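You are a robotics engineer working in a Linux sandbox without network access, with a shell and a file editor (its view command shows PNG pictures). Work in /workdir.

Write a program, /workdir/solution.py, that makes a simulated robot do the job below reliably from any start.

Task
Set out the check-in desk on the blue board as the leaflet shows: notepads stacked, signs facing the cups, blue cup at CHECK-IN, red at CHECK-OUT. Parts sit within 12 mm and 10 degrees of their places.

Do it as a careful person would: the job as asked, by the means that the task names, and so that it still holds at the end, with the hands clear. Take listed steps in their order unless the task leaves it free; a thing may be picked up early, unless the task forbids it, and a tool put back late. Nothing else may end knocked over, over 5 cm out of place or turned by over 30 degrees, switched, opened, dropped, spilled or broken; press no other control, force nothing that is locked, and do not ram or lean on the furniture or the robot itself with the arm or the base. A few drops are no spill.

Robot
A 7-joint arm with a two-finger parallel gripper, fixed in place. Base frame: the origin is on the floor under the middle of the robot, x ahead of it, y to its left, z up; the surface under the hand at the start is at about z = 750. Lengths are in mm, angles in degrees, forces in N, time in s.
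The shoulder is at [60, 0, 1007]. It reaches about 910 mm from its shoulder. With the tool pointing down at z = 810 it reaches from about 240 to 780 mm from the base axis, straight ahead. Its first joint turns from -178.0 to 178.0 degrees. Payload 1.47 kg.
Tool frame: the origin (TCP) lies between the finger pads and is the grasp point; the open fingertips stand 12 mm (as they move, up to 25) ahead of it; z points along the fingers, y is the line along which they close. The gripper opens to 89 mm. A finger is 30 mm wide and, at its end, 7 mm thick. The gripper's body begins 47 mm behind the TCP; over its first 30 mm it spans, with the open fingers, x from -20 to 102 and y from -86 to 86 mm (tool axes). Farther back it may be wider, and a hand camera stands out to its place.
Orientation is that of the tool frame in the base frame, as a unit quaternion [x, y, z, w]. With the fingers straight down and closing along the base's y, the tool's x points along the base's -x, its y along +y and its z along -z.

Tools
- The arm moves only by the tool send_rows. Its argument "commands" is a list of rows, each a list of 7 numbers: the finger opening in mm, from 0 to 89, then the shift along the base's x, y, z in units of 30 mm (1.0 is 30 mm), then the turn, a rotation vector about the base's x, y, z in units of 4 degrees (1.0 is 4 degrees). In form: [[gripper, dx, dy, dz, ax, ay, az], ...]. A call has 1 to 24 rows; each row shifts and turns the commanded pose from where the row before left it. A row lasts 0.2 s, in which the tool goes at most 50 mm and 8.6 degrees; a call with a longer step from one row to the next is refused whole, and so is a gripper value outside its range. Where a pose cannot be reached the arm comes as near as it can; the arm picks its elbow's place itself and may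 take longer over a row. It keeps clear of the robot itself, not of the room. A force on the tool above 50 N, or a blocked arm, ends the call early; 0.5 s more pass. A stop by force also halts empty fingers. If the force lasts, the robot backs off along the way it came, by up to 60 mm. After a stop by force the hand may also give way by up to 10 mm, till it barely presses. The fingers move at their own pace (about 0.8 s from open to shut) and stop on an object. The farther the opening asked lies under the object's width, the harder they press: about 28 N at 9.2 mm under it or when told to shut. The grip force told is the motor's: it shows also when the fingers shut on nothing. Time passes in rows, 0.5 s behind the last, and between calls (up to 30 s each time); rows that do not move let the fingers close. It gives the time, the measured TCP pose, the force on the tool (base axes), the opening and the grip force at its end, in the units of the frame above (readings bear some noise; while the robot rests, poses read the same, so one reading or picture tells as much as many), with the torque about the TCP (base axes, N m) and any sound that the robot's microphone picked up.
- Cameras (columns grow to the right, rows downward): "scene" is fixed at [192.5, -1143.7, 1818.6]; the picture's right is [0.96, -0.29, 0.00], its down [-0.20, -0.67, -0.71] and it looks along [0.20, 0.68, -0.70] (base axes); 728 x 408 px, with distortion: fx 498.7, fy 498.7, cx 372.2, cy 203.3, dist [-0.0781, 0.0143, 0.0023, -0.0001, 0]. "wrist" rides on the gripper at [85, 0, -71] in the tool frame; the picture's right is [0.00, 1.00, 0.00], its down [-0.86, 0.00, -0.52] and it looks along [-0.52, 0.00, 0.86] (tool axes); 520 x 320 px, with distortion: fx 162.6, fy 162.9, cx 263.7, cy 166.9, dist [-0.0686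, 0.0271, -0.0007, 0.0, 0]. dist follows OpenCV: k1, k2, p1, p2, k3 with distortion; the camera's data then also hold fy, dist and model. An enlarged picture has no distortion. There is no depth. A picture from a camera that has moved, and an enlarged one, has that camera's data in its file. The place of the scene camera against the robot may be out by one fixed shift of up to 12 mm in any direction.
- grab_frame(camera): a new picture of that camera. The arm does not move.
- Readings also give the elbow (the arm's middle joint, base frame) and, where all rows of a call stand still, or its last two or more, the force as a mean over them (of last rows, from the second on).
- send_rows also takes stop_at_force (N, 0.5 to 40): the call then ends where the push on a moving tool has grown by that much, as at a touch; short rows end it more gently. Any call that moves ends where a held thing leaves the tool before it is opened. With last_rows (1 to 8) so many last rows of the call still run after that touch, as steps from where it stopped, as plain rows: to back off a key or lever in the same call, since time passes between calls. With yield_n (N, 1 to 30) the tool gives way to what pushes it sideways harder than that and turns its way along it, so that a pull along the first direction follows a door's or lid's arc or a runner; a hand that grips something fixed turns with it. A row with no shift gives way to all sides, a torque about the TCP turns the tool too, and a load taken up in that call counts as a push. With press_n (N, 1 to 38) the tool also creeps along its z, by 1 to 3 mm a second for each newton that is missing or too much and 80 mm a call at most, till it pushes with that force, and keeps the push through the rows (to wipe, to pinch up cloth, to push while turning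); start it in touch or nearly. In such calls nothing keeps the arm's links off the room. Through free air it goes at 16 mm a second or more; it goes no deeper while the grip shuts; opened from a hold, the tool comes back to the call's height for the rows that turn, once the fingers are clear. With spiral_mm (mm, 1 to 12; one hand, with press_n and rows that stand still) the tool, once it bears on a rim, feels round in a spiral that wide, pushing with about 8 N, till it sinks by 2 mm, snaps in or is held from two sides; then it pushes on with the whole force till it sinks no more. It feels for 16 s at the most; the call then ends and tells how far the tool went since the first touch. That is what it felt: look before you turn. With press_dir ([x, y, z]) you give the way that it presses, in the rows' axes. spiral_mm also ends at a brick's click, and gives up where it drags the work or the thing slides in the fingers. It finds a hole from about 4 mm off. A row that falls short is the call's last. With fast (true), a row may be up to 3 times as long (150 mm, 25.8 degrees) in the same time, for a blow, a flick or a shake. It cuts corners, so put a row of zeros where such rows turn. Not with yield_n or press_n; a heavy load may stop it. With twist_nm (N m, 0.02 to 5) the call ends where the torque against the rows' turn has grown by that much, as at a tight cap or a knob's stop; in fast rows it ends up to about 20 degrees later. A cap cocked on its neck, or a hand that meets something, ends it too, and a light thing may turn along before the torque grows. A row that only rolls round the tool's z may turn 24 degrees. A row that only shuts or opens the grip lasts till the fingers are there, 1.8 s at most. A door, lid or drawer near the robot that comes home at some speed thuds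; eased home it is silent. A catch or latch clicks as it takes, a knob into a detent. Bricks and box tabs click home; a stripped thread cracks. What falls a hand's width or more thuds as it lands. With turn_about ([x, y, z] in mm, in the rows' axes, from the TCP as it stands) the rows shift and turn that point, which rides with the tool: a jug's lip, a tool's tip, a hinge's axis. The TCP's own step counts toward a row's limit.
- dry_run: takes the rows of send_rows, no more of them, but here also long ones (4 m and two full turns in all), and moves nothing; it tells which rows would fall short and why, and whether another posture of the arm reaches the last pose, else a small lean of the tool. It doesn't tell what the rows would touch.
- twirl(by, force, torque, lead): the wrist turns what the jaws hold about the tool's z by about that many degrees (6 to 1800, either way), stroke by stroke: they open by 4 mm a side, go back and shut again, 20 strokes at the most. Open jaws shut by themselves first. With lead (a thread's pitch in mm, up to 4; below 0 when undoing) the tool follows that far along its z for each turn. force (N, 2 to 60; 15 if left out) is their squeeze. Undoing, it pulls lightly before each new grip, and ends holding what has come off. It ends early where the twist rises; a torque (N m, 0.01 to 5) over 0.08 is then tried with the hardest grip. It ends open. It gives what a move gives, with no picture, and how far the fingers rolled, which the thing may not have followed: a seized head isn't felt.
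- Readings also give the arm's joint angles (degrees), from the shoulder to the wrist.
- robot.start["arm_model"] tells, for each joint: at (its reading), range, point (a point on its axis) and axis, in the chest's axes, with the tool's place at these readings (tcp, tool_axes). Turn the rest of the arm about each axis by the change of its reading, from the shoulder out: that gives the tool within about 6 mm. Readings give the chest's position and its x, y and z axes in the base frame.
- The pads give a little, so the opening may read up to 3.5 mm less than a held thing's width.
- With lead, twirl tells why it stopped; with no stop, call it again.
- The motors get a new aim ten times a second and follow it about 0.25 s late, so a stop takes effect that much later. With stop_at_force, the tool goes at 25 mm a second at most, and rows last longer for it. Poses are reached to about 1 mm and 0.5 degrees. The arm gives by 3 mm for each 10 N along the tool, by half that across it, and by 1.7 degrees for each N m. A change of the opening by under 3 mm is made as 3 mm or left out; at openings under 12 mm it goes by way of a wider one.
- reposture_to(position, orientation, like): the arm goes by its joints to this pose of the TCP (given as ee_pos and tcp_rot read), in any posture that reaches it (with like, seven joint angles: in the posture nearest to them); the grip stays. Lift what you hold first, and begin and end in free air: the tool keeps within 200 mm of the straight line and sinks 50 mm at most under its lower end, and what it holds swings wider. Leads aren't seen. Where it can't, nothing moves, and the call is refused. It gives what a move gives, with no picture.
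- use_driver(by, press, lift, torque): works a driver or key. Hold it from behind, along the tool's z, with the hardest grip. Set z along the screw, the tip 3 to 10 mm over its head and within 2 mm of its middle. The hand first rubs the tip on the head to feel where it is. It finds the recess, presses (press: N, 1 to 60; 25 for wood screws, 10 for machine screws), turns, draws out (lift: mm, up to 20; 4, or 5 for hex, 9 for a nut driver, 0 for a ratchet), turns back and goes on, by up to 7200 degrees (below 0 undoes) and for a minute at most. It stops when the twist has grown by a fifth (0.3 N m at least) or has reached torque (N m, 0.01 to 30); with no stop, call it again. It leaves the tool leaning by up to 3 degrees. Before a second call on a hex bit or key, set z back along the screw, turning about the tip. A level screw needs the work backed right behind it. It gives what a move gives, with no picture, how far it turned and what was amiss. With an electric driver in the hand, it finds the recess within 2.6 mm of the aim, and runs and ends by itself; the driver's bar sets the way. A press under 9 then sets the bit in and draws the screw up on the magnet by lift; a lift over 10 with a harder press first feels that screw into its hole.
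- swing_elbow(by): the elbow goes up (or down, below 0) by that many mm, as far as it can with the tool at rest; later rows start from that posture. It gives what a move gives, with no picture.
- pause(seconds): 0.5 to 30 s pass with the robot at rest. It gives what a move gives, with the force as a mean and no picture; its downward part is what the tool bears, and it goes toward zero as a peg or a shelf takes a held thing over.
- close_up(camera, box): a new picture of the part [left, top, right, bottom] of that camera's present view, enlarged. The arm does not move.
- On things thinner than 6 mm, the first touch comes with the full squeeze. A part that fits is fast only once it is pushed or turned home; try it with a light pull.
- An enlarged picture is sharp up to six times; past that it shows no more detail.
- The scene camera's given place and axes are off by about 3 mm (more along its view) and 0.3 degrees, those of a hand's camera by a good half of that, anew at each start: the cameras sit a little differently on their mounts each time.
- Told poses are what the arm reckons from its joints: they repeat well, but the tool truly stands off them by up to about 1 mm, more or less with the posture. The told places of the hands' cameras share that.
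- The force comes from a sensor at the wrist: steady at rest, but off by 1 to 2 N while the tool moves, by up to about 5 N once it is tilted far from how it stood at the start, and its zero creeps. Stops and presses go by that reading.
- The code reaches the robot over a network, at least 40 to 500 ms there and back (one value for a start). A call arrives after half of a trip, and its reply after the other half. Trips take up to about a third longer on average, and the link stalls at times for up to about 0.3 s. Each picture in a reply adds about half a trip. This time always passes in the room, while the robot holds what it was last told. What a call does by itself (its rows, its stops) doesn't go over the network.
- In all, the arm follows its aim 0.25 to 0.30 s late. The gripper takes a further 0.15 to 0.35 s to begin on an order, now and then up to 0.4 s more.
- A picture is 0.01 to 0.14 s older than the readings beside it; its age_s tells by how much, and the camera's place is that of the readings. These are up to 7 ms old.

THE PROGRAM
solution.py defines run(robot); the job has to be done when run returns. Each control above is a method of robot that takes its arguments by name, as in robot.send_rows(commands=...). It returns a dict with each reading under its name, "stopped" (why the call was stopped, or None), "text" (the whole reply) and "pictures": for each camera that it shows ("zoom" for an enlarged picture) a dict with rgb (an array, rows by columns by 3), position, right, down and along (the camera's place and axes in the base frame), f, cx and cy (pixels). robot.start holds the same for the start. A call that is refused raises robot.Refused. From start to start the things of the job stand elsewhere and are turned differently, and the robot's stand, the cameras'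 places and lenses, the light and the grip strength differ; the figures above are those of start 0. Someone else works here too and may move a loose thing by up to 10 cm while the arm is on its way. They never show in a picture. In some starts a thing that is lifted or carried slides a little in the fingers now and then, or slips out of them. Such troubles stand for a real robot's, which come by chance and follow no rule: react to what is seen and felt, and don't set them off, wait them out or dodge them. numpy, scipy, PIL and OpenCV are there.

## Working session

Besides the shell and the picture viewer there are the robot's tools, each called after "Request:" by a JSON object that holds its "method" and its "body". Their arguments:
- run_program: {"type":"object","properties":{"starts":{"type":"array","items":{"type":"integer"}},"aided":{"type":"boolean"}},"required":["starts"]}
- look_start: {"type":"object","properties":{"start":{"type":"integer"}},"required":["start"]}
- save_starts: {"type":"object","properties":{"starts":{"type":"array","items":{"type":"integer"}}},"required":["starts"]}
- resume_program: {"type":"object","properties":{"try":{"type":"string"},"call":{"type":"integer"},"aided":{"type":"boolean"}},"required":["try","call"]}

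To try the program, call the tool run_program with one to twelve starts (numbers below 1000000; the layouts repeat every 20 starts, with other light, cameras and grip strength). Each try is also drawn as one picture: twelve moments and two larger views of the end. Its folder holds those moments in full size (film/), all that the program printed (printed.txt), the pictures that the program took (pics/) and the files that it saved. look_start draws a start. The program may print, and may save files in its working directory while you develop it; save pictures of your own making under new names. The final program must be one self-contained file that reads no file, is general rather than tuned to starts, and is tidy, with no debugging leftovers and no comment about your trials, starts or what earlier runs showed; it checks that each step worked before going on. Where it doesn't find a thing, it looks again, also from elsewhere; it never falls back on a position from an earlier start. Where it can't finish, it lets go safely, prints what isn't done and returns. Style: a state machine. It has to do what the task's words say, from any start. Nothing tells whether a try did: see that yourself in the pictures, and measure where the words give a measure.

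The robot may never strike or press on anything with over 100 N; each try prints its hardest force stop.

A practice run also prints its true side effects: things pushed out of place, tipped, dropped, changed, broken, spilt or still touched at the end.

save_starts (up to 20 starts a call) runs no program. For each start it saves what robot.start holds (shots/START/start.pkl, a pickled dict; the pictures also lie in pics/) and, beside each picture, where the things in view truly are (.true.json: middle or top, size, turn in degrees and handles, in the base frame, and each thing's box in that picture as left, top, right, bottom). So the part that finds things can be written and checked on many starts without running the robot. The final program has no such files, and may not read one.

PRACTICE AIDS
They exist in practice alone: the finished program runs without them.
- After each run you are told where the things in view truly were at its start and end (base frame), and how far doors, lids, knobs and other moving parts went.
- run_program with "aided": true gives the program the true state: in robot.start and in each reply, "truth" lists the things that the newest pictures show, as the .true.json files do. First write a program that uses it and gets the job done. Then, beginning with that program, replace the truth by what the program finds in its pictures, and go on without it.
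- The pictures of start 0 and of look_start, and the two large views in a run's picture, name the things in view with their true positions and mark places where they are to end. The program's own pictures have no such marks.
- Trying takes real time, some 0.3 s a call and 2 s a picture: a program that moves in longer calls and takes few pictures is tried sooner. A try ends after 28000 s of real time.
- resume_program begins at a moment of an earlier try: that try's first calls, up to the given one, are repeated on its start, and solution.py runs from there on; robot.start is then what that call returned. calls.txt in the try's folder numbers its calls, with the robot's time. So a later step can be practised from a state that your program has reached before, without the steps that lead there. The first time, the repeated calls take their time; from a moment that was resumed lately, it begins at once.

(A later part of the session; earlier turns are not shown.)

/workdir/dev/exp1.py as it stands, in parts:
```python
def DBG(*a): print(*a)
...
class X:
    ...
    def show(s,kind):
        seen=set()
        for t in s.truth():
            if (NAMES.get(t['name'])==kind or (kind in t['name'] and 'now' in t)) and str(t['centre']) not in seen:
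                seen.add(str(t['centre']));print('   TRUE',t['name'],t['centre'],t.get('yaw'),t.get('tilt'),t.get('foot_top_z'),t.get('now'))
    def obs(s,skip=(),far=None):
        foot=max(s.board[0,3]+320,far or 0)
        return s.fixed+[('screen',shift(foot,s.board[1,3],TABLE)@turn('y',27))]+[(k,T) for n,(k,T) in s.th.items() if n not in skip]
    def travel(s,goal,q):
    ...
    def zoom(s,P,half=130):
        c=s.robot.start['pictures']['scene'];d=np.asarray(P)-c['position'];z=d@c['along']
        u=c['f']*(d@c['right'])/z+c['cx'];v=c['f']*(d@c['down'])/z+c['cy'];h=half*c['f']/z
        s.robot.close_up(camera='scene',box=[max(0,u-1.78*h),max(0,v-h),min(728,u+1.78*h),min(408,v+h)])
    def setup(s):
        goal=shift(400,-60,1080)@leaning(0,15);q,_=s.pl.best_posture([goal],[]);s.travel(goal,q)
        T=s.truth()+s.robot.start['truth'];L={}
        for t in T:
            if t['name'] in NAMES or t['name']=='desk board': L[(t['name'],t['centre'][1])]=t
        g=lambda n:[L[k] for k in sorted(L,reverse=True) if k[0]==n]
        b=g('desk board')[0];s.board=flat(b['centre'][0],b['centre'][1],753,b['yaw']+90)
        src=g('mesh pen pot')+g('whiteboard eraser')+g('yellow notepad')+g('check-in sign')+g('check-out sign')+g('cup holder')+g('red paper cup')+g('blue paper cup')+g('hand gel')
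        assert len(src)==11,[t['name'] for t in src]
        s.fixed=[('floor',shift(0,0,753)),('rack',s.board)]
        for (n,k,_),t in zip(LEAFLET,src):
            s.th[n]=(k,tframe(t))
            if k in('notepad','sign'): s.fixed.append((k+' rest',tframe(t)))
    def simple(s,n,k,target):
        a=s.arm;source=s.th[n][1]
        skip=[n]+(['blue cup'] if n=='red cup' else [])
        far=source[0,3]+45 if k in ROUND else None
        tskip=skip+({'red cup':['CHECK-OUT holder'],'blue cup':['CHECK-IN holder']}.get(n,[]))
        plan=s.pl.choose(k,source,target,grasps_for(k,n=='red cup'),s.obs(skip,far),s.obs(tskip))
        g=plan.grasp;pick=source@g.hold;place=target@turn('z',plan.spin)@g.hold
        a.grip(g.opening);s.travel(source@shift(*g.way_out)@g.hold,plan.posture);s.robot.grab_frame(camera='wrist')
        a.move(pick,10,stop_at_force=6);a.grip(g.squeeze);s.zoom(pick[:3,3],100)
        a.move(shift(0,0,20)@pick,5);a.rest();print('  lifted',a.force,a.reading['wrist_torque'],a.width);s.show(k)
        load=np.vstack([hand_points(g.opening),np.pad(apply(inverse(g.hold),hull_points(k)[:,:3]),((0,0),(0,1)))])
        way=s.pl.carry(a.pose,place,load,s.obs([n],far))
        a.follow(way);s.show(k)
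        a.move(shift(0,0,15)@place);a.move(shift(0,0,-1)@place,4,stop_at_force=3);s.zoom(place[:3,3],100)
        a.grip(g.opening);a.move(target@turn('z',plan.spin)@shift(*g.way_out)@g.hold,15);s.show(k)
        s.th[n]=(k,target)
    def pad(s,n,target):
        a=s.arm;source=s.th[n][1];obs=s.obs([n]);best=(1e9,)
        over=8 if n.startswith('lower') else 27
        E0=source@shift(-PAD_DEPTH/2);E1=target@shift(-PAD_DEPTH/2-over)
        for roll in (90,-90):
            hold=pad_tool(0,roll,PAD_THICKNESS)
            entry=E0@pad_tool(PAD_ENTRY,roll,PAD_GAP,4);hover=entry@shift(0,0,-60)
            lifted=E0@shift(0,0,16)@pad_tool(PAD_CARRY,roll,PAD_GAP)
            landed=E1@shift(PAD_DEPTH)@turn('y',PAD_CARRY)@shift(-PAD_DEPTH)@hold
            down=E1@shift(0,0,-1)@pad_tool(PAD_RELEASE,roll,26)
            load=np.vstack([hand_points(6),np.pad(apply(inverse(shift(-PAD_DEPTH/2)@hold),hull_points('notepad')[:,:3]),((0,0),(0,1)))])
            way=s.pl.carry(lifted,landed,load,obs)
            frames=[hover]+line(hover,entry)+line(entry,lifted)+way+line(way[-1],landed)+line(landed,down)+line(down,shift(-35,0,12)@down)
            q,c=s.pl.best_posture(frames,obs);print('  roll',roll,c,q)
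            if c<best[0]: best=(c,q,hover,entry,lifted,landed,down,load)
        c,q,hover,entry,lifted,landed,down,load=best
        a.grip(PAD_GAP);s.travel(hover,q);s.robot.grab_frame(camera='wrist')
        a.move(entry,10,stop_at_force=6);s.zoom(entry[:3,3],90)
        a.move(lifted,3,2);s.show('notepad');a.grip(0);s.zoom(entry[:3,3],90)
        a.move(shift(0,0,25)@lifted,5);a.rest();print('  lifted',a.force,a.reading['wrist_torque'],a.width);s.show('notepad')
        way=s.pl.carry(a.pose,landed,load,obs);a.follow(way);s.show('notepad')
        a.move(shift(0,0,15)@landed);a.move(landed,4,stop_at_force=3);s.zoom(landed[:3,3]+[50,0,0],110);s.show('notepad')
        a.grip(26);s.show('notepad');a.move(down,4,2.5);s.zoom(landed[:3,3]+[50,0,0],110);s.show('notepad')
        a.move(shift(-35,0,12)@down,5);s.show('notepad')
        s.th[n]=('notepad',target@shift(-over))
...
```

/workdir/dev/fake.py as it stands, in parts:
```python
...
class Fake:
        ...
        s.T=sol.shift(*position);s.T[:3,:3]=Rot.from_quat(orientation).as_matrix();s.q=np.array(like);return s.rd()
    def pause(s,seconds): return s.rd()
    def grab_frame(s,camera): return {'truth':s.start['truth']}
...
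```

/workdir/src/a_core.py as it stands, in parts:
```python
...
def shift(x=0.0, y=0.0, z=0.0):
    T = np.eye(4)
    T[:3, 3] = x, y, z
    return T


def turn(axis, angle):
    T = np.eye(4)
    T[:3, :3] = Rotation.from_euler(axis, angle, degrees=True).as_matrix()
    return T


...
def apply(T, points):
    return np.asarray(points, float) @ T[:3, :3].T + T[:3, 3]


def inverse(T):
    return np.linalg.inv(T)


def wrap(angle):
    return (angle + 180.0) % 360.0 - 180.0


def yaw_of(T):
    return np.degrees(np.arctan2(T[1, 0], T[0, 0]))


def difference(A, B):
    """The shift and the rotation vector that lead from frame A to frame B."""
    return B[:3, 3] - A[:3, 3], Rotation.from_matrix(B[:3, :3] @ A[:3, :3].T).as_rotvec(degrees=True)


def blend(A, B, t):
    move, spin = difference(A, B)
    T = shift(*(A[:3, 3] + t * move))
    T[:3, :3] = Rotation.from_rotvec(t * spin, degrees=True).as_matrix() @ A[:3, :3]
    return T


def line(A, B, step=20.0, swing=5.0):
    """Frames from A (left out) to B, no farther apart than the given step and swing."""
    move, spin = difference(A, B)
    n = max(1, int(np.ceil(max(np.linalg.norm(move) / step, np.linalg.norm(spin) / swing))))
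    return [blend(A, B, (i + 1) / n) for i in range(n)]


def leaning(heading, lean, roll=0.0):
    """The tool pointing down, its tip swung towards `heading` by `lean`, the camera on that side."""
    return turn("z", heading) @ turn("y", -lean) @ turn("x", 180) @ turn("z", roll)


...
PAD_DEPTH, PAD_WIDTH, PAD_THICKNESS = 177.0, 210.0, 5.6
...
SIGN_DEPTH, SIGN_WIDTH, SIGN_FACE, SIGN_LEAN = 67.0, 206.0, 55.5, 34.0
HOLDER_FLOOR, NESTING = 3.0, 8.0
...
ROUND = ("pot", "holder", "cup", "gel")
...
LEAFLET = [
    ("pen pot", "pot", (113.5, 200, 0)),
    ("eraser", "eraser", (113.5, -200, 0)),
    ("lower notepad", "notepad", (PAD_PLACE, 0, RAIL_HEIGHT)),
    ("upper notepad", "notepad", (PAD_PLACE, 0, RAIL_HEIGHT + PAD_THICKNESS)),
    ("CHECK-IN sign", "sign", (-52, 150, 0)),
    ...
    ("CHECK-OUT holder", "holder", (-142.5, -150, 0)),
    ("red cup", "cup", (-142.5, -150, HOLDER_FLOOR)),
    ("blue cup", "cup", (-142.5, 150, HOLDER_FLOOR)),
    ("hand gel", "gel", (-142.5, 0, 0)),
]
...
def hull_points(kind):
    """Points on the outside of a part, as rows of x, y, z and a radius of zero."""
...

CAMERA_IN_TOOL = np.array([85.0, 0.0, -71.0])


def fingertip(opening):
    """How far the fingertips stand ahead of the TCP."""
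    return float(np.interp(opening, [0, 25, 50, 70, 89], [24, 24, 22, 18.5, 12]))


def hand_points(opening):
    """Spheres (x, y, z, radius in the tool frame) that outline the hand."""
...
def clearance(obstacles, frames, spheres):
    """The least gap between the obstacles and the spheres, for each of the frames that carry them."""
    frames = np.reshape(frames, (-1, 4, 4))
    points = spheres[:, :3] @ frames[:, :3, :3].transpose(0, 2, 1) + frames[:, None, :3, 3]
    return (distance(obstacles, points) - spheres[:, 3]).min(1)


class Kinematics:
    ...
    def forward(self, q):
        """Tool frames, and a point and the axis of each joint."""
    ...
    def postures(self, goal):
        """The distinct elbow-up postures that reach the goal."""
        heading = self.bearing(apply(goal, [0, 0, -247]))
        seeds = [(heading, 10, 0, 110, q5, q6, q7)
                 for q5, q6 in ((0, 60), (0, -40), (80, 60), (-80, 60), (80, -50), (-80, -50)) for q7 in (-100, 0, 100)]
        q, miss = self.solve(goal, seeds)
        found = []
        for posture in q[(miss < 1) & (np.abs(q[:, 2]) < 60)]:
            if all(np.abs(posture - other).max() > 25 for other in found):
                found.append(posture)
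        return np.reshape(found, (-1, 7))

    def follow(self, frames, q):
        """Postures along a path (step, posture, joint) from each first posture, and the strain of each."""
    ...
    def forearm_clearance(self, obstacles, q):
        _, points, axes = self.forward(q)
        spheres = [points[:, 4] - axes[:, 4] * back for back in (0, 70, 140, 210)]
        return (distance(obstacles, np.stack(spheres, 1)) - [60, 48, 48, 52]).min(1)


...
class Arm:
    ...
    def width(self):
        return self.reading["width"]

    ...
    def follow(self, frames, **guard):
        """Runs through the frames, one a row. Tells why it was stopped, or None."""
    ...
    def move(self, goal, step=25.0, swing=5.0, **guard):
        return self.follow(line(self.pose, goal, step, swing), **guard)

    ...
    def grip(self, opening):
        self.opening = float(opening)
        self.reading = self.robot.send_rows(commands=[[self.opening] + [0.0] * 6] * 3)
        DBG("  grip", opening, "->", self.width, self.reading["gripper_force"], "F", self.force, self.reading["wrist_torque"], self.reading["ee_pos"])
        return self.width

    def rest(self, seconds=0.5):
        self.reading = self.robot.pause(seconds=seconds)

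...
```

```bash
cd /workdir
cat > src/b_plan.py <<'EOF'


# --------------------------------------------------------------------------
# Grasps and paths
# --------------------------------------------------------------------------


@dataclass
class Grasp:
    """One way to take and set down a part. Frames are the tool's, relative to the part at rest."""
    way_in: list          # the hovering place, the place round the part, and any move before the jaws shut
    hold: np.ndarray      # relative to the part while it is carried
    landing: np.ndarray   # where the part touches down
    way_out: list         # after the jaws have opened
    opening: float        # on the way in
    squeeze: float        # the opening asked while the part is held
    release: float        # on the way out
    width: tuple          # the range that the opening reads while the part is held
    cost: float = 0.0


def plain_grasp(hold, rise, opening, squeeze, width, cost):
    hover = shift(0, 0, rise) @ hold
    return Grasp([hover, hold], hold, hold, [hover], opening, squeeze, opening, width, cost)


def wall_grasps(radius, height, depth, taper, opening, width):
    """Pinches of a round wall, one finger inside, the tips `depth` below the rim."""
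    grasps = []
    for heading, side, lean in itertools.product(range(0, 360, 15), (1, -1), (0, 12, 24, 34)):
        hold = (turn("z", heading) @ shift(0, side * radius, height) @ turn("x", -side * taper)
                @ shift(0, 0, -depth / 2) @ leaning(0, lean) @ shift(0, 0, depth / 2 - fingertip(0)))
        grasps.append(plain_grasp(hold, depth + 45, opening, 0, width, lean / 8))
    return grasps


def outer_grasps(headings, leans, height, bite, size, opening, squeeze, rise, along=(0,)):
    """Grips across a part from above that bear at `height`, with the tips `bite` beyond that."""
    return [plain_grasp(turn("z", heading) @ shift(x, 0, height) @ leaning(0, lean) @ shift(0, 0, bite - fingertip(size)),
                        rise, opening, squeeze, (size - 9, size + 5), lean / 8 + abs(x) / 10)
            for heading, lean, x in itertools.product(headings, leans, along)]


def sign_grasps():
    """Pinches of the sign's face; the card is never squeezed edge to edge.

    Where the arm cannot reach along the face's slope, the closing jaws tip the sign onto its front edge."""
    grasps = []
    for tip, along, slant, side in itertools.product((0, 17, 34), range(-75, 76, 25), (0, 15, 30, 45, 55), (1, -1)):
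        on_face = shift(0, along, SIGN_FACE - 12) @ leaning(90 * side, slant) @ shift(0, 0, 8 - fingertip(0))
        face, tipped = (shift(-SIGN_DEPTH / 2) @ turn("y", SIGN_LEAN - t) for t in (0, tip))
        hold, entry = face @ on_face, tipped @ on_face
        opening = 22 + 1.8 * SIGN_FACE * np.sin(np.radians(tip))
        grasps.append(Grasp([shift(*tipped[:3, 2] * 65) @ entry, entry], hold, hold, [shift(*face[:3, 2] * 65) @ hold],
                            opening, 0, 20, (-1, 4), abs(along) / 20 + slant / 15 + tip / 6))
    return grasps


def notepad_grasps(overhang):
    """Pinches of the notepad's near edge, which is set down `overhang` short of its place.

    The hand is too deep to lie level over the desk. It comes in pitched down and lifts the edge on its
    lower finger till pad and jaws are parallel; it sets the far edge down first and rolls out the same way."""
    grasps = []
    for pitch, skew, roll in itertools.product((12, 20, 28), (0, -15, 15, -28, 28), (90, -90)):
        def jaws(angle, under):
            """The tool, pitched by the angle, with the edge that far under its middle plane."""
            bite = 24 - 0.15 * abs(skew)
            return turn("y", angle) @ shift(0, 0, under) @ leaning(skew, 90, roll) @ shift(0, 0, bite - fingertip(0))

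        def tilted(pivot):
            return shift(pivot - PAD_DEPTH / 2) @ turn("y", pitch) @ shift(-pivot)

        edge = shift(-PAD_DEPTH / 2)
        entry = edge @ jaws(25, 10)
        lifted = tilted(PAD_DEPTH / 2 + 60) @ jaws(0, PAD_THICKNESS / 2)
        down = shift(-overhang, 0, -1) @ edge @ jaws(34, 13)
        grasps.append(Grasp([shift(-50, 0, 25) @ entry, entry, lifted], edge @ jaws(0, PAD_THICKNESS / 2),
                            shift(-overhang) @ tilted(PAD_DEPTH) @ jaws(0, PAD_THICKNESS / 2),
                            [down, shift(-38, 0, 12) @ down], 28, 0, 26, (1.5, 9), (pitch - 12) / 6 + abs(skew) / 5))
    return grasps


def grasps_for(name, kind):
    every_way = range(0, 360, 15)
    if kind == "pot":
        return wall_grasps(44, 100, 30, 3.5, 26, (-1, 9))
    if kind == "eraser":
        return outer_grasps((0, 180), (0, 12, 24), 22, 10, 52, 72, 40, 70, along=(-10, 0, 10))
    if kind == "notepad":
        return notepad_grasps(8 if name == "lower notepad" else 27)
    if kind == "sign":
        return sign_grasps()
    if kind == "holder":
        return outer_grasps(every_way, (0, 12, 24, 34), 22, 9, 60, 76, 50, 60)
    if name == "red cup":
        return outer_grasps(every_way, (0,), 78.5, 4.5, 68, 80, 62, 45)
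    if kind == "cup":
        return outer_grasps(every_way, (0, 12, 24), 80, 16, 68, 84, 62, 65)
    return outer_grasps(every_way, (0, 12, 24, 34), 62, 10, 42, 62, 30, 85)


def load_points(kind, grasp):
    """The hand with the part in it."""
    part = hull_points(kind)
    part[:, :3] = apply(inverse(grasp.hold), part[:, :3])
    return np.vstack([hand_points(grasp.width[1]), part])


def through(frames, step=20.0, swing=5.0):
    return frames[:1] + [T for A, B in zip(frames, frames[1:]) for T in line(A, B, step, swing)]


@dataclass
class Plan:
    grasp: Grasp
    source: np.ndarray    # the part's frame when it was planned
    spin: float           # a round part is set down turned by this angle
    posture: np.ndarray   # at the hovering place
    frames: list
    cost: float


class Planner:
    def __init__(self, model):
        self.model = model
        self.column = [("column", shift(*model.shoulder))]

    def arc(self, A, B, height):
        """The tool's way from A to B, with the wrist going round the robot's column."""
        wrists = [apply(T, WRIST_IN_TOOL) for T in (A, B)]
        radius = [np.hypot(*(w - self.model.shoulder)[:2]) for w in wrists]
        bearing = [self.model.bearing(w) for w in wrists]
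        swung = bearing[1] - bearing[0]
        span = max(np.linalg.norm(difference(A, B)[0]), np.hypot(np.radians(swung) * max(radius), radius[1] - radius[0]))
        n = int(max(span / 22, np.linalg.norm(difference(A, B)[1]) / 4, abs(swung) / 4, 3))
        frames = []
        for t in np.linspace(0, 1, n + 1):
            t = 0.5 * t + 0.5 * t * t * (3 - 2 * t)
            T = turn("z", t * wrap(yaw_of(B @ inverse(A)))) @ blend(A, turn("z", -wrap(yaw_of(B @ inverse(A)))) @ B, t)
            angle, r = np.radians(bearing[0] + t * swung), radius[0] + t * (radius[1] - radius[0])
            wrist = self.model.shoulder[:2] + r * np.array([np.cos(angle), np.sin(angle)])
            T[:3, 3] = *(wrist - (T[:3, :3] @ WRIST_IN_TOOL)[:2]), height
            frames.append(T)
        return frames

    def carry(self, A, B, spheres, obstacles, gap=18.0):
        """The lowest way from A to over B that keeps the spheres clear of the obstacles, or None."""
        frames = np.array(self.arc(A, B, max(A[2, 3], B[2, 3])))
        for rise in range(0, 260, 10):
            raised = shift(0, 0, rise) @ frames
            if all(clearance(obstacles, part, spheres).min() > gap for part in (raised[::6], raised)):
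                return line(A, raised[0], 15)[:-1] + list(raised)
        return None

    def best_posture(self, frames, obstacles):
        """The first posture from which the arm follows the frames most easily, and its cost."""
        q = self.model.postures(frames[0])
        if not len(q):
            return None, np.inf
        track, strain = self.model.follow(frames, q)
        gaps = self.model.forearm_clearance(obstacles + self.column, track.reshape(-1, 7)).reshape(track.shape[:2]).min(0)
        cost = strain + np.clip(25 - gaps, 0, None) + np.abs(track[..., [4, 6]]).max(0).sum(1) / 100
        return q[cost.argmin()], cost.min()

    def end_cost(self, part, frames, openings, obstacles):
        """For each grasp, how cramped and how awkward the hand is in its frames at one end of the way."""
        tools = part @ np.array(frames)
        things = [o for o in obstacles if o[0] != "floor" and np.linalg.norm((o[1] - part)[:2, 3]) < 500]
        gap = np.zeros(len(tools))
        for opening in set(openings):
            some = np.array(openings) == opening
            gaps = clearance(things, tools[some], hand_points(opening))
            gap[some] = gaps.reshape(-1, tools.shape[1]).min(1)
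        tools = tools[:, -1]
        wrists = tools[:, :3, 3] + tools[:, :3, :3] @ WRIST_IN_TOOL - self.model.shoulder
        reach = np.linalg.norm(wrists, axis=1)
        camera_side = (tools[:, :2, 0] * wrists[:, :2]).sum(1) / np.linalg.norm(wrists[:, :2], axis=1)
        return (np.clip(20 - gap, 0, None) ** 2 / 20 + np.clip(reach - 640, 0, None) / 10 + 1 - camera_side
                + 100 * ((gap < 1) | (reach > 725)))

    def plans(self, kind, source, target, grasps, at_source, at_target, on_the_way):
        """Grasps and postures that suit both ends of the way, the best first."""
        swung = self.model.bearing(target[:3, 3]) - self.model.bearing(source[:3, 3]) + yaw_of(source) - yaw_of(target)
        spins = [swung + extra for extra in (0, -30, 30, -60, 60)] if kind in ROUND else [0]
        first = self.end_cost(source, [g.way_in[:2] for g in grasps], [g.opening for g in grasps], at_source)
        options = []
        for spin in spins:
            last = self.end_cost(target @ turn("z", spin), [[g.way_out[0], g.landing] for g in grasps],
                                 [g.release for g in grasps], at_target)
            costs = first + last + [g.cost for g in grasps] + abs(spin - spins[0]) / 60
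            options += [(cost, i, spin) for i, cost in enumerate(costs) if cost < 100]
        found = []
        for cost, i, spin in sorted(options)[:40]:
            if found and cost + 3 > min(plan.cost for plan in found):
                break
            g, goal = grasps[i], target @ turn("z", spin)
            way = self.carry(source @ g.way_in[-1], goal @ g.landing, load_points(kind, g), on_the_way)
            if way is not None:
                frames = (through([source @ T for T in g.way_in]) + way[:-1]
                          + through([way[-1]] + [goal @ T for T in [g.landing] + g.way_out]))
                posture, strain = self.best_posture(frames, on_the_way)
                if strain < 100:
                    found.append(Plan(g, source, spin, posture, frames, cost + strain))
        found.sort(key=lambda plan: plan.cost)
        DBG("  plans", len(found), [(round(float(b.cost), 1), round(b.grasp.cost, 1), b.grasp.opening, np.round(b.grasp.hold[:3, 2], 2).tolist(), np.round(b.grasp.hold[:3, 3]).tolist(), round(b.spin), b.posture.round().tolist()) for b in found[:1]])
        return found

    def swing_is_free(self, q0, q1, spheres, obstacles):
        n = int(np.abs(q1 - q0).max() / 3) + 2
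        q = np.linspace(q0, q1, n)
        gaps = np.minimum(clearance(obstacles + self.column, self.model.forward(q)[0], spheres),
                          self.model.forearm_clearance(obstacles + self.column, q))
        steps = np.arange(n)
        needed = np.minimum(45, np.minimum(gaps[0] - 3 + 1.5 * steps, gaps[-1] - 3 + 1.5 * steps[::-1]))
        return bool((gaps > needed).all())
EOF
python3 - <<'EOF'
import re
p='/workdir/src/a_core.py';s=open(p).read()
s=s.replace('CAMERA_IN_TOOL = np.array([85.0, 0.0, -71.0])','CAMERA_IN_TOOL = np.array([85.0, 0.0, -71.0])\nWRIST_IN_TOOL = np.array([0.0, 0.0, -247.0])')
s=s.replace('self.bearing(apply(goal, [0, 0, -247]))','self.bearing(apply(goal, WRIST_IN_TOOL))')
s=s.replace('''    ("red cup", "cup", (-142.5, -150, HOLDER_FLOOR)),
    ("blue cup", "cup", (-142.5, 150, HOLDER_FLOOR)),''','''    ("blue cup", "cup", (-142.5, 150, HOLDER_FLOOR)),
    ("red cup", "cup", (-142.5, -150, HOLDER_FLOOR)),''')
s=s.replace('''((0, 60), (0, -40), (80, 60), (-80, 60), (80, -50), (-80, -50)) for q7 in (-100, 0, 100)]''','''((0, 60), (0, -40), (90, 70), (-90, 70), (70, -60), (-70, -60)) for q7 in (-100, 0, 100)]''')
open(p,'w').write(s)
p='/workdir/dev/exp1.py';s=open(p).read()
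i=s.index('    def simple(');s=s[:i]+'''    def simple(s,n,k,target):
        a=s.arm;source=s.th[n][1]
        skip=[n]+{'red cup':['blue cup','CHECK-IN holder'],'blue cup':['red cup']}.get(n,[])
        far=source[0,3]+45 if k in ROUND else None
        tskip=skip+({'red cup':['CHECK-OUT holder'],'blue cup':['CHECK-IN holder'],'upper notepad':['lower notepad']}.get(n,[]))
        way_obs=s.obs([n]+(['red cup'] if n=='blue cup' else []),far)
        so=[o for o in s.obs(skip,far) if not (k=='notepad' and o[0]=='notepad rest')]
        plans=s.pl.plans(k,source,target,grasps_for(n,k),so,[o for o in s.obs(tskip) if not (k=='notepad' and o[0]=='rack')],way_obs)
        plan=plans[0]
        g=plan.grasp;pick=source@g.way_in[1];goal=target@turn('z',plan.spin);place=goal@g.landing
        a.grip(g.opening);s.travel(source@g.way_in[0],plan.posture);s.robot.grab_frame(camera='wrist')
        fr=[plan.frames[i] for i in np.linspace(0,len(plan.frames)-1,24).round().astype(int)]
        rows=[[g.opening,*(m/30).tolist(),*(w/4).tolist()] for m,w in (difference(A,B) for A,B in zip([a.pose]+fr,fr))]
        print('  DRY',s.robot.dry_run(commands=rows)['text'])
        a.move(pick,10,stop_at_force=6)
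        if k in ('notepad','sign'): s.zoom(pick[:3,3],90)
        for T in g.way_in[2:]: a.move(source@T,4,2);s.show(k)
        a.grip(g.squeeze);s.zoom(pick[:3,3],100)
        a.move(shift(0,0,20)@a.pose,5);a.rest();print('  lifted',a.force,a.reading['wrist_torque'],a.width);s.show(k)
        way=s.pl.carry(a.pose,place,load_points(k,g),way_obs)
        a.follow(way);s.show(k)
        a.move(shift(0,0,15)@place);a.move(shift(0,0,-1)@place,4,stop_at_force=3);s.zoom(place[:3,3],100);s.show(k)
        a.grip(g.release)
        for T in g.way_out:
            a.move(goal@T,5 if k=='notepad' else 15,2.5);s.show(k)
            if k=='notepad': s.zoom(place[:3,3],100)
        s.th[n]=(k,target)
        if n=='blue cup': s.th['red cup']=(k,target@shift(0,0,NESTING))
        if k=='notepad':
            over=8 if n.startswith('lower') else 27
            a.grip(70)
            P=target@shift(-PAD_DEPTH/2-15-over-12,0,-3+fingertip(70))@leaning(0,0)
            q,_=s.pl.best_posture([shift(0,0,60)@P],way_obs);s.travel(shift(0,0,60)@P,q);a.move(P,10,stop_at_force=5)
            a.move(shift(over+12+4)@P,4,stop_at_force=4);s.zoom(place[:3,3]+[50,0,0],110);s.show('notepad')
            a.move(shift(-10)@a.pose,5);a.move(shift(0,0,70)@a.pose);s.show('notepad')
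def run(robot):
    x=X(robot);x.setup()
    for n,k,p in LEAFLET:
        print('==',n,x.arm.reading['time']);target=x.board@shift(*p);print('  target',target[:3,3])
        x.simple(n,k,target)
    x.arm.move(shift(0,0,100)@x.arm.pose)
'''
s=s.replace("g('red paper cup')+g('blue paper cup')","g('blue paper cup')+g('red paper cup')")
open(p,'w').write(s)
p='/workdir/dev/fake.py';s=open(p).read()
s=s.replace("    def pause(","    def dry_run(s,commands): return {'text':''}\n    def pause(")
open(p,'w').write(s)
EOF
cat src/a_core.py src/b_plan.py dev/exp1.py > solution.py
cd dev; python3 fake.py 0 12 19 | grep -E "==|plan|MISS|####|Error|line|Trouble" | uniq -w4 -c | cut -c1-200
```

```text
      1 #### start 0
      1 == pen pot 0
      1   plans 1 [(0.2, 0.0, 26, [-0.03, -0.05, -1.0], [22.0, 38.0, 94.0], 56, [-39.0, 32.0, -1.0, 81.0, -3.0, 66.0, -8.0])]
      1 == eraser 0
      1   plans 1 [(0.6, 0.0, 72, [0.0, -0.0, -1.0], [0.0, 0.0, 34.0], 0, [30.0, 21.0, -1.0, 110.0, 1.0, 50.0, 30.0])]
      1 == lower notepad 0
      1   plans 8 [(8.6, 5.6, 28, [0.88, -0.47, -0.0], [-92.0, 2.0, 3.0], 0, [98.0, 29.0, -1.0, 120.0, -42.0, 90.0, 56.0])]
      1 == upper notepad 0
      1   plans 1 [(4.0, 0.0, 28, [1.0, -0.0, -0.0], [-88.0, 0.0, 3.0], 0, [-97.0, 35.0, 1.0, 110.0, 72.0, 72.0, -53.0])]
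      1 == CHECK-IN sign 0
      1   plans 3 [(23.1, 9.9, np.float64(77.86337105672763), [-0.4, 0.71, -0.59], [-3.0, 14.0, 45.0], 0, [-40.0, 60.0, 1.0, 51.0, 48.0, 52.0, -82.0])]
      1 == CHECK-OUT sign 0
      1   plans 1 [(8.1, 6.1, np.float64(51.207933301801404), [-0.48, -0.5, -0.72], [-1.0, -17.0, 48.0], 0, [29.0, 44.0, -5.0, 75.0, -35.0, 47.0, 47.0])]
      1 == CHECK-IN holder 0
      1   plans 1 [(2.2, 0.0, 76, [-0.0, -0.0, -1.0], [0.0, 0.0, 33.0], 13, [0.0, 42.0, -2.0, 77.0, 2.0, 61.0, 43.0])]
      1 == CHECK-OUT holder 0
      1   plans 1 [(2.0, 1.5, 76, [0.21, -0.0, -0.98], [-2.0, 0.0, 33.0], -32, [-14.0, 34.0, -1.0, 94.0, 6.0, 40.0, -19.0])]
      1 == blue cup 0
      1   plans 3 [(2.2, 0.0, 84, [0.0, -0.0, -1.0], [-0.0, 0.0, 83.0], 1, [11.0, 42.0, -1.0, 69.0, 1.0, 70.0, -4.0])]
      1 == red cup 0
      1   plans 1 [(0.1, 0.0, 80, [0.0, -0.0, -1.0], [-0.0, 0.0, 93.0], -58, [11.0, -43.0, 1.0, 164.0, 1.0, 59.0, -4.0])]
      1 == hand gel 0
      1   plans 22 [(5.7, 1.5, 62, [0.2, -0.05, -0.98], [-3.0, 1.0, 74.0], 59, [-22.0, 41.0, -1.0, 72.0, 3.0, 55.0, -9.0])]
      2 #### took 11.682263612747192
      1 == pen pot 0
      1   plans 1 [(1.8, 1.5, 26, [0.15, -0.16, -0.98], [20.0, 39.0, 94.0], 51, [-48.0, 36.0, -1.0, 79.0, 1.0, 53.0, -19.0])]
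      1 == eraser 0
      1   plans 1 [(0.6, 0.0, 72, [0.0, -0.0, -1.0], [0.0, 0.0, 34.0], 0, [19.0, 12.0, -1.0, 122.0, 0.0, 46.0, 7.0])]
      1 == lower notepad 0
      1   plans 3 [(5.2, 1.3, 28, [1.0, -0.0, -0.0], [-88.0, 0.0, 3.0], 0, [119.0, 36.0, 0.0, 156.0, 111.0, -60.0, -78.0])]
      1 == upper notepad 0
      1   plans 1 [(2.3, 0.0, 28, [1.0, -0.0, -0.0], [-88.0, 0.0, 3.0], 0, [-96.0, 51.0, 1.0, 83.0, 66.0, 78.0, -42.0])]
      1 == CHECK-IN sign 0
      1   plans 1 [(51.3, 11.4, np.float64(77.86337105672763), [-0.48, 0.5, -0.72], [-1.0, -83.0, 48.0], 0, [-49.0, 62.0, 0.0, 42.0, 27.0, 60.0, -64.0])]
      1 == CHECK-OUT sign 0
      1   plans 1 [(5.3, 3.8, np.float64(51.207933301801404), [-0.54, -0.26, -0.8], [-1.0, 4.0, 49.0], 0, [21.0, 38.0, -2.0, 79.0, -24.0, 56.0, 32.0])]
      1 == CHECK-IN holder 0
      1   plans 6 [(11.2, 4.2, 76, [0.54, 0.14, -0.83], [-6.0, -2.0, 31.0], 31, [-20.0, 59.0, -4.0, 52.0, -147.0, -46.0, 125.0])]
      1 == CHECK-OUT holder 0
      1   plans 2 [(5.6, 3.0, 76, [0.39, -0.11, -0.91], [-4.0, 1.0, 32.0], -5, [-19.0, 42.0, -3.0, 86.0, 9.0, 28.0, -12.0])]
      1 == blue cup 0
      1   plans 14 [(6.1, 1.5, 84, [0.18, 0.1, -0.98], [-1.0, -0.0, 83.0], 21, [-4.0, 37.0, -1.0, 80.0, 9.0, 54.0, -39.0])]
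      1 == red cup 0
      1   plans 1 [(0.1, 0.0, 80, [-0.0, -0.0, -1.0], [0.0, 0.0, 93.0], -44, [-13.0, -43.0, 1.0, 164.0, 1.0, 59.0, 3.0])]
      1 == hand gel 0
      1   plans 3 [(7.9, 4.2, 62, [0.54, -0.14, -0.83], [-7.0, 2.0, 72.0], 20, [-30.0, 45.0, -1.0, 75.0, 21.0, 29.0, -31.0])]
      2 #### took 12.645612716674805
      1 == pen pot 0
      1   plans 1 [(0.1, 0.0, 26, [0.04, 0.04, -1.0], [-31.0, -31.0, 94.0], 60, [-43.0, 26.0, -1.0, 91.0, 4.0, 64.0, -1.0])]
      1 == eraser 0
      1   plans 1 [(0.5, 0.0, 72, [0.0, -0.0, -1.0], [0.0, 0.0, 34.0], 0, [40.0, 31.0, -1.0, 94.0, 1.0, 55.0, 27.0])]
      1 == lower notepad 0
      1   plans 1 [(6.7, 3.0, 28, [0.97, -0.26, -0.0], [-91.0, 1.0, 3.0], 0, [99.0, 28.0, -1.0, 121.0, -56.0, 81.0, 55.0])]
      1 == upper notepad 0
      1   plans 2 [(7.1, 4.3, 28, [0.97, 0.26, -0.0], [-91.0, -1.0, 3.0], 0, [-94.0, 37.0, 0.0, 105.0, 56.0, 85.0, -50.0])]
      1 == CHECK-IN sign 0
      1   plans 1 [(9.3, 6.1, np.float64(51.207933301801404), [-0.48, 0.5, -0.72], [-1.0, 17.0, 48.0], 0, [-34.0, 47.0, 0.0, 70.0, 38.0, 49.0, -46.0])]
      1 == CHECK-OUT sign 0
      1   plans 1 [(12.9, 8.3, np.float64(51.207933301801404), [-0.4, -0.71, -0.59], [-3.0, -39.0, 45.0], 0, [52.0, 58.0, -34.0, 68.0, -17.0, 29.0, 44.0])]
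      1 == CHECK-IN holder 0
      1   plans 4 [(3.8, 1.5, 76, [0.18, -0.1, -0.98], [-2.0, 1.0, 33.0], 26, [11.0, 40.0, -3.0, 84.0, -7.0, 47.0, 43.0])]
      1 == CHECK-OUT holder 0
      1   plans 3 [(2.3, 0.0, 76, [0.0, -0.0, -1.0], [-0.0, 0.0, 33.0], -26, [-5.0, 42.0, -0.0, 76.0, 0.0, 61.0, -51.0])]
      1 == blue cup 0
      1   plans 2 [(5.4, 1.5, 84, [0.18, 0.1, -0.98], [-1.0, -0.0, 83.0], 14, [18.0, 42.0, -1.0, 71.0, 4.0, 55.0, -15.0])]
      1 == red cup 0
      1   plans 1 [(0.1, 0.0, 80, [0.0, -0.0, -1.0], [-0.0, 0.0, 93.0], -63, [31.0, -33.0, 1.0, 158.0, 0.0, 55.0, 1.0])]
      1 == hand gel 0
      1   plans 7 [(20.9, 1.5, 62, [0.2, -0.05, -0.98], [-3.0, 1.0, 74.0], -45, [-14.0, 40.0, -1.0, 72.0, 1.0, 55.0, -0.0])]
      1 #### took 11.717034816741943
```

Request:
{"method": "run_program", "body": {"starts": [0], "aided": true}}

```text
start 0: the program ran to its end; ended at 430 s after 341 calls; force stops 0; side effects: none; picture: runs/008_start0/film.png
truly, at the start (base frame, mm): mesh pen pot middle [509.0, -446.0, 800.0], turned -98.0 degrees; whiteboard eraser middle [535.0, 257.0, 769.0], turned -2.0 degrees; yellow notepad middle [321.0, 317.0, 792.0], turned -95.0 degrees; yellow notepad middle [335.0, -530.0, 792.0], turned -93.0 degrees; hand gel middle [714.0, -262.0, 802.0], turned -98.0 degrees; check-in sign middle [737.0, -454.0, 770.0], turned -163.0 degrees; check-out sign middle [729.0, 240.0, 770.0], turned -4.0 degrees; cup holder middle [708.0, -15.0, 765.0], turned -86.0 degrees; blue paper cup middle [706.0, 123.0, 790.0], turned -89.0 degrees; cup holder middle [692.0, -160.0, 765.0], turned -92.0 degrees; red paper cup middle [706.0, 123.0, 798.0], turned -89.0 degrees; left notepad cover middle [321.0, 316.0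, 795.0], turned to -0.0 degrees (shut 0.0, open 182.0); notepad rest middle [321.0, 317.0, 770.0], turned -95.0 degrees
truly, at the end (base frame, mm): mesh pen pot middle [558.0, 102.0, 806.0], turned -41.0 degrees; whiteboard eraser middle [559.0, -300.0, 775.0], turned 0.0 degrees; yellow notepad middle [542.0, -100.0, 782.0], turned -90.0 degrees; yellow notepad middle [542.0, -101.0, 788.0], turned -90.0 degrees; hand gel middle [303.0, -100.0, 808.0], turned -39.0 degrees; check-in sign middle [390.0, 51.0, 756.0], turned -90.0 degrees; check-out sign middle [392.0, -250.0, 756.0], turned -90.0 degrees; cup holder middle [303.0, 50.0, 771.0], turned -71.0 degrees; blue paper cup middle [303.0, 51.0, 800.0], turned -86.0 degrees; cup holder middle [304.0, -251.0, 771.0], turned -125.0 degrees; red paper cup middle [303.0, -251.0, 800.0], turned -144.0 degrees; check-out sign face middle [374.0, -250.0, 779.0], turned to -1.1 degrees (shut -55.0, open 60.0); check-in sign face middle [372.0, 51.0, 779.0], turned to -0.9 degrees (shut -55.0, open 60.0); desk board middle [445.0, -100.0, 773.0], turned -90.0 degrees; right notepad cover middle [542.0, -102.0, 791.0], turned to -0.0 degrees (shut 0.0, open 182.0); left notepad cover middle [542.0, -101.0, 785.0], turned to -0.0 degrees (shut 0.0, open 182.0)
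truly, parts that move: left notepad cover turns from 0 (shut) to 182 (open) degrees: -0 at the start, -0 to -0 on the way, -0 at the end; check-out sign face turns from -55 (shut) to 60 (open) degrees: -0.9 at the start, -2.6 to 5 on the way, -1.1 at the end; check-in sign face turns from -55 (shut) to 60 (open) degrees: -0.9 at the start, -2.4 to 6.2 on the way, -0.9 at the end; right notepad cover turns from 0 (shut) to 182 (open) degrees: -0 at the start, -0 to -0 on the way, -0 at the end
 [303.0, -251.0, 800.0] -144.0 0 [760.0, 840.0] None
  grip 80 -> 79.9 0.1 F [0.  0.1 0.1] [-0.01, -0.02, 0.0] [302.3, -250.3, 848.2]
  at [ 302.5 -250.   893.8] err [-0.3  0.8  0. ] [0.  0.1 0.1] F [ 0.1 -0.1 -0.1] w 79.9 q [-22 -20 -24 148 -10  51   5]
   TRUE blue paper cup [303.0, 51.0, 800.0] -86.0 0 [760.0, 840.0] None
   TRUE red paper cup [303.0, -251.0, 800.0] -144.0 0 [760.0, 840.0] None
== hand gel 391.2
  target [ 302.5 -100.   753. ]
  plans 22 [(5.7, 1.5, 62, [0.2, -0.05, -0.98], [-3.0, 1.0, 74.0], 59, [-22.0, 41.0, -1.0, 72.0, 3.0, 55.0, -9.0])]
  grip 62 -> 61.9 0.0 F [ 0.1 -0.1  0. ] [0.02, 0.01, 0.0] [302.2, -249.2, 893.7]
  travel 0 0
  repo [ 505.2 -312.6  944.8] err [ 0.2  0.4 -0.3] [-0.1  0.1 -0.2] want [-22  11 -12 110  -4  53  -2] q [-22  11 -12 110  -4  53  -2] None
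  repo [ 711.5 -261.3  909.4] err [-0.9 -0.9 -0.2] [ 0.1 -0.2 -0. ] want [-22  41  -1  72   2  55  -8] q [-22  40  -1  72   3  55  -9] None
  at [ 711.5 -261.3  909.4] err [0.9 1.2 0.2] [ 0.1 -0.1 -0. ] F [ 0.1  0.  -0.1] w 61.9 q [-22  41  -1  72   3  56  -8]
  DRY every row is in reach
  at [ 711.5 -261.3  824.4] err [ 0.3  0.3 -0.7] [ 0.1 -0.1 -0. ] F [0.3 0.1 0.1] w 61.9 q [-22  46  -1  77   3  45  -9]
  grip 30 -> 41.0 27.8 F [ 0.2 -0.3  0.6] [-0.01, 0.03, -0.01] [711.8, -261.1, 824.1]
  at [ 711.8 -261.1  844.1] err [-0.9 -0.4 -0.2] [0. 0. 0.] F [ 0.2  0.  -1.2] w 41.0 q [-21  44  -1  76   2  47  -9]
  lifted [ 0.1  0.  -1.2] [0.0, 0.0, 0.0] 41.0
   TRUE hand gel [714.0, -262.0, 822.0] -98.0 0 [770.0, 874.0] None
  at [ 300.6 -101.8  893.6] err [0.4 0.  0.9] [-0.1  0.3  0.1] F [ 0.3  0.  -1. ] w 41.0 q [-31 -42   0 166  14  54 -83]
   TRUE hand gel [303.0, -100.0, 872.0] -39.0 1 [820.0, 924.0] None
  at [ 300.6 -101.8  842.4] err [ 0.2 -0.1 -0.6] [-0.1  0.   0.1] F [ 0.  -0.1 -1.2] w 41.0 q [-28 -34  -2 171  16  41 -86]
stopped: stopped in row 5: the force on the tool changed by as much as was asked; the commanded pose now lies on the row's line, as far along as the tool got [301.6, -102.1, 830.4] [-0.2  0.1  0.1]
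   TRUE hand gel [304.0, -100.0, 808.0] -39.0 0 [756.0, 860.0] None
  grip 62 -> 62.3 0.2 F [0.2 0.  0. ] [-0.01, 0.01, 0.0] [301.6, -102.1, 830.4]
  at [ 300.6 -101.8  912.4] err [-0.3 -0.2  0.4] [ 0.   0.1 -0.1] F [ 0.1  0.1 -0.2] w 62.3 q [-30 -44  -2 164  12  58 -82]
   TRUE hand gel [303.0, -100.0, 808.0] -39.0 0 [756.0, 860.0] None
  at [ 300.3 -102.  1012.8] err [-0.2 -0.2  0.1] [0. 0. 0.] F [ 0.1  0.  -0.2] w 62.3 q [-31 -48  -2 149  10  76 -79]
```

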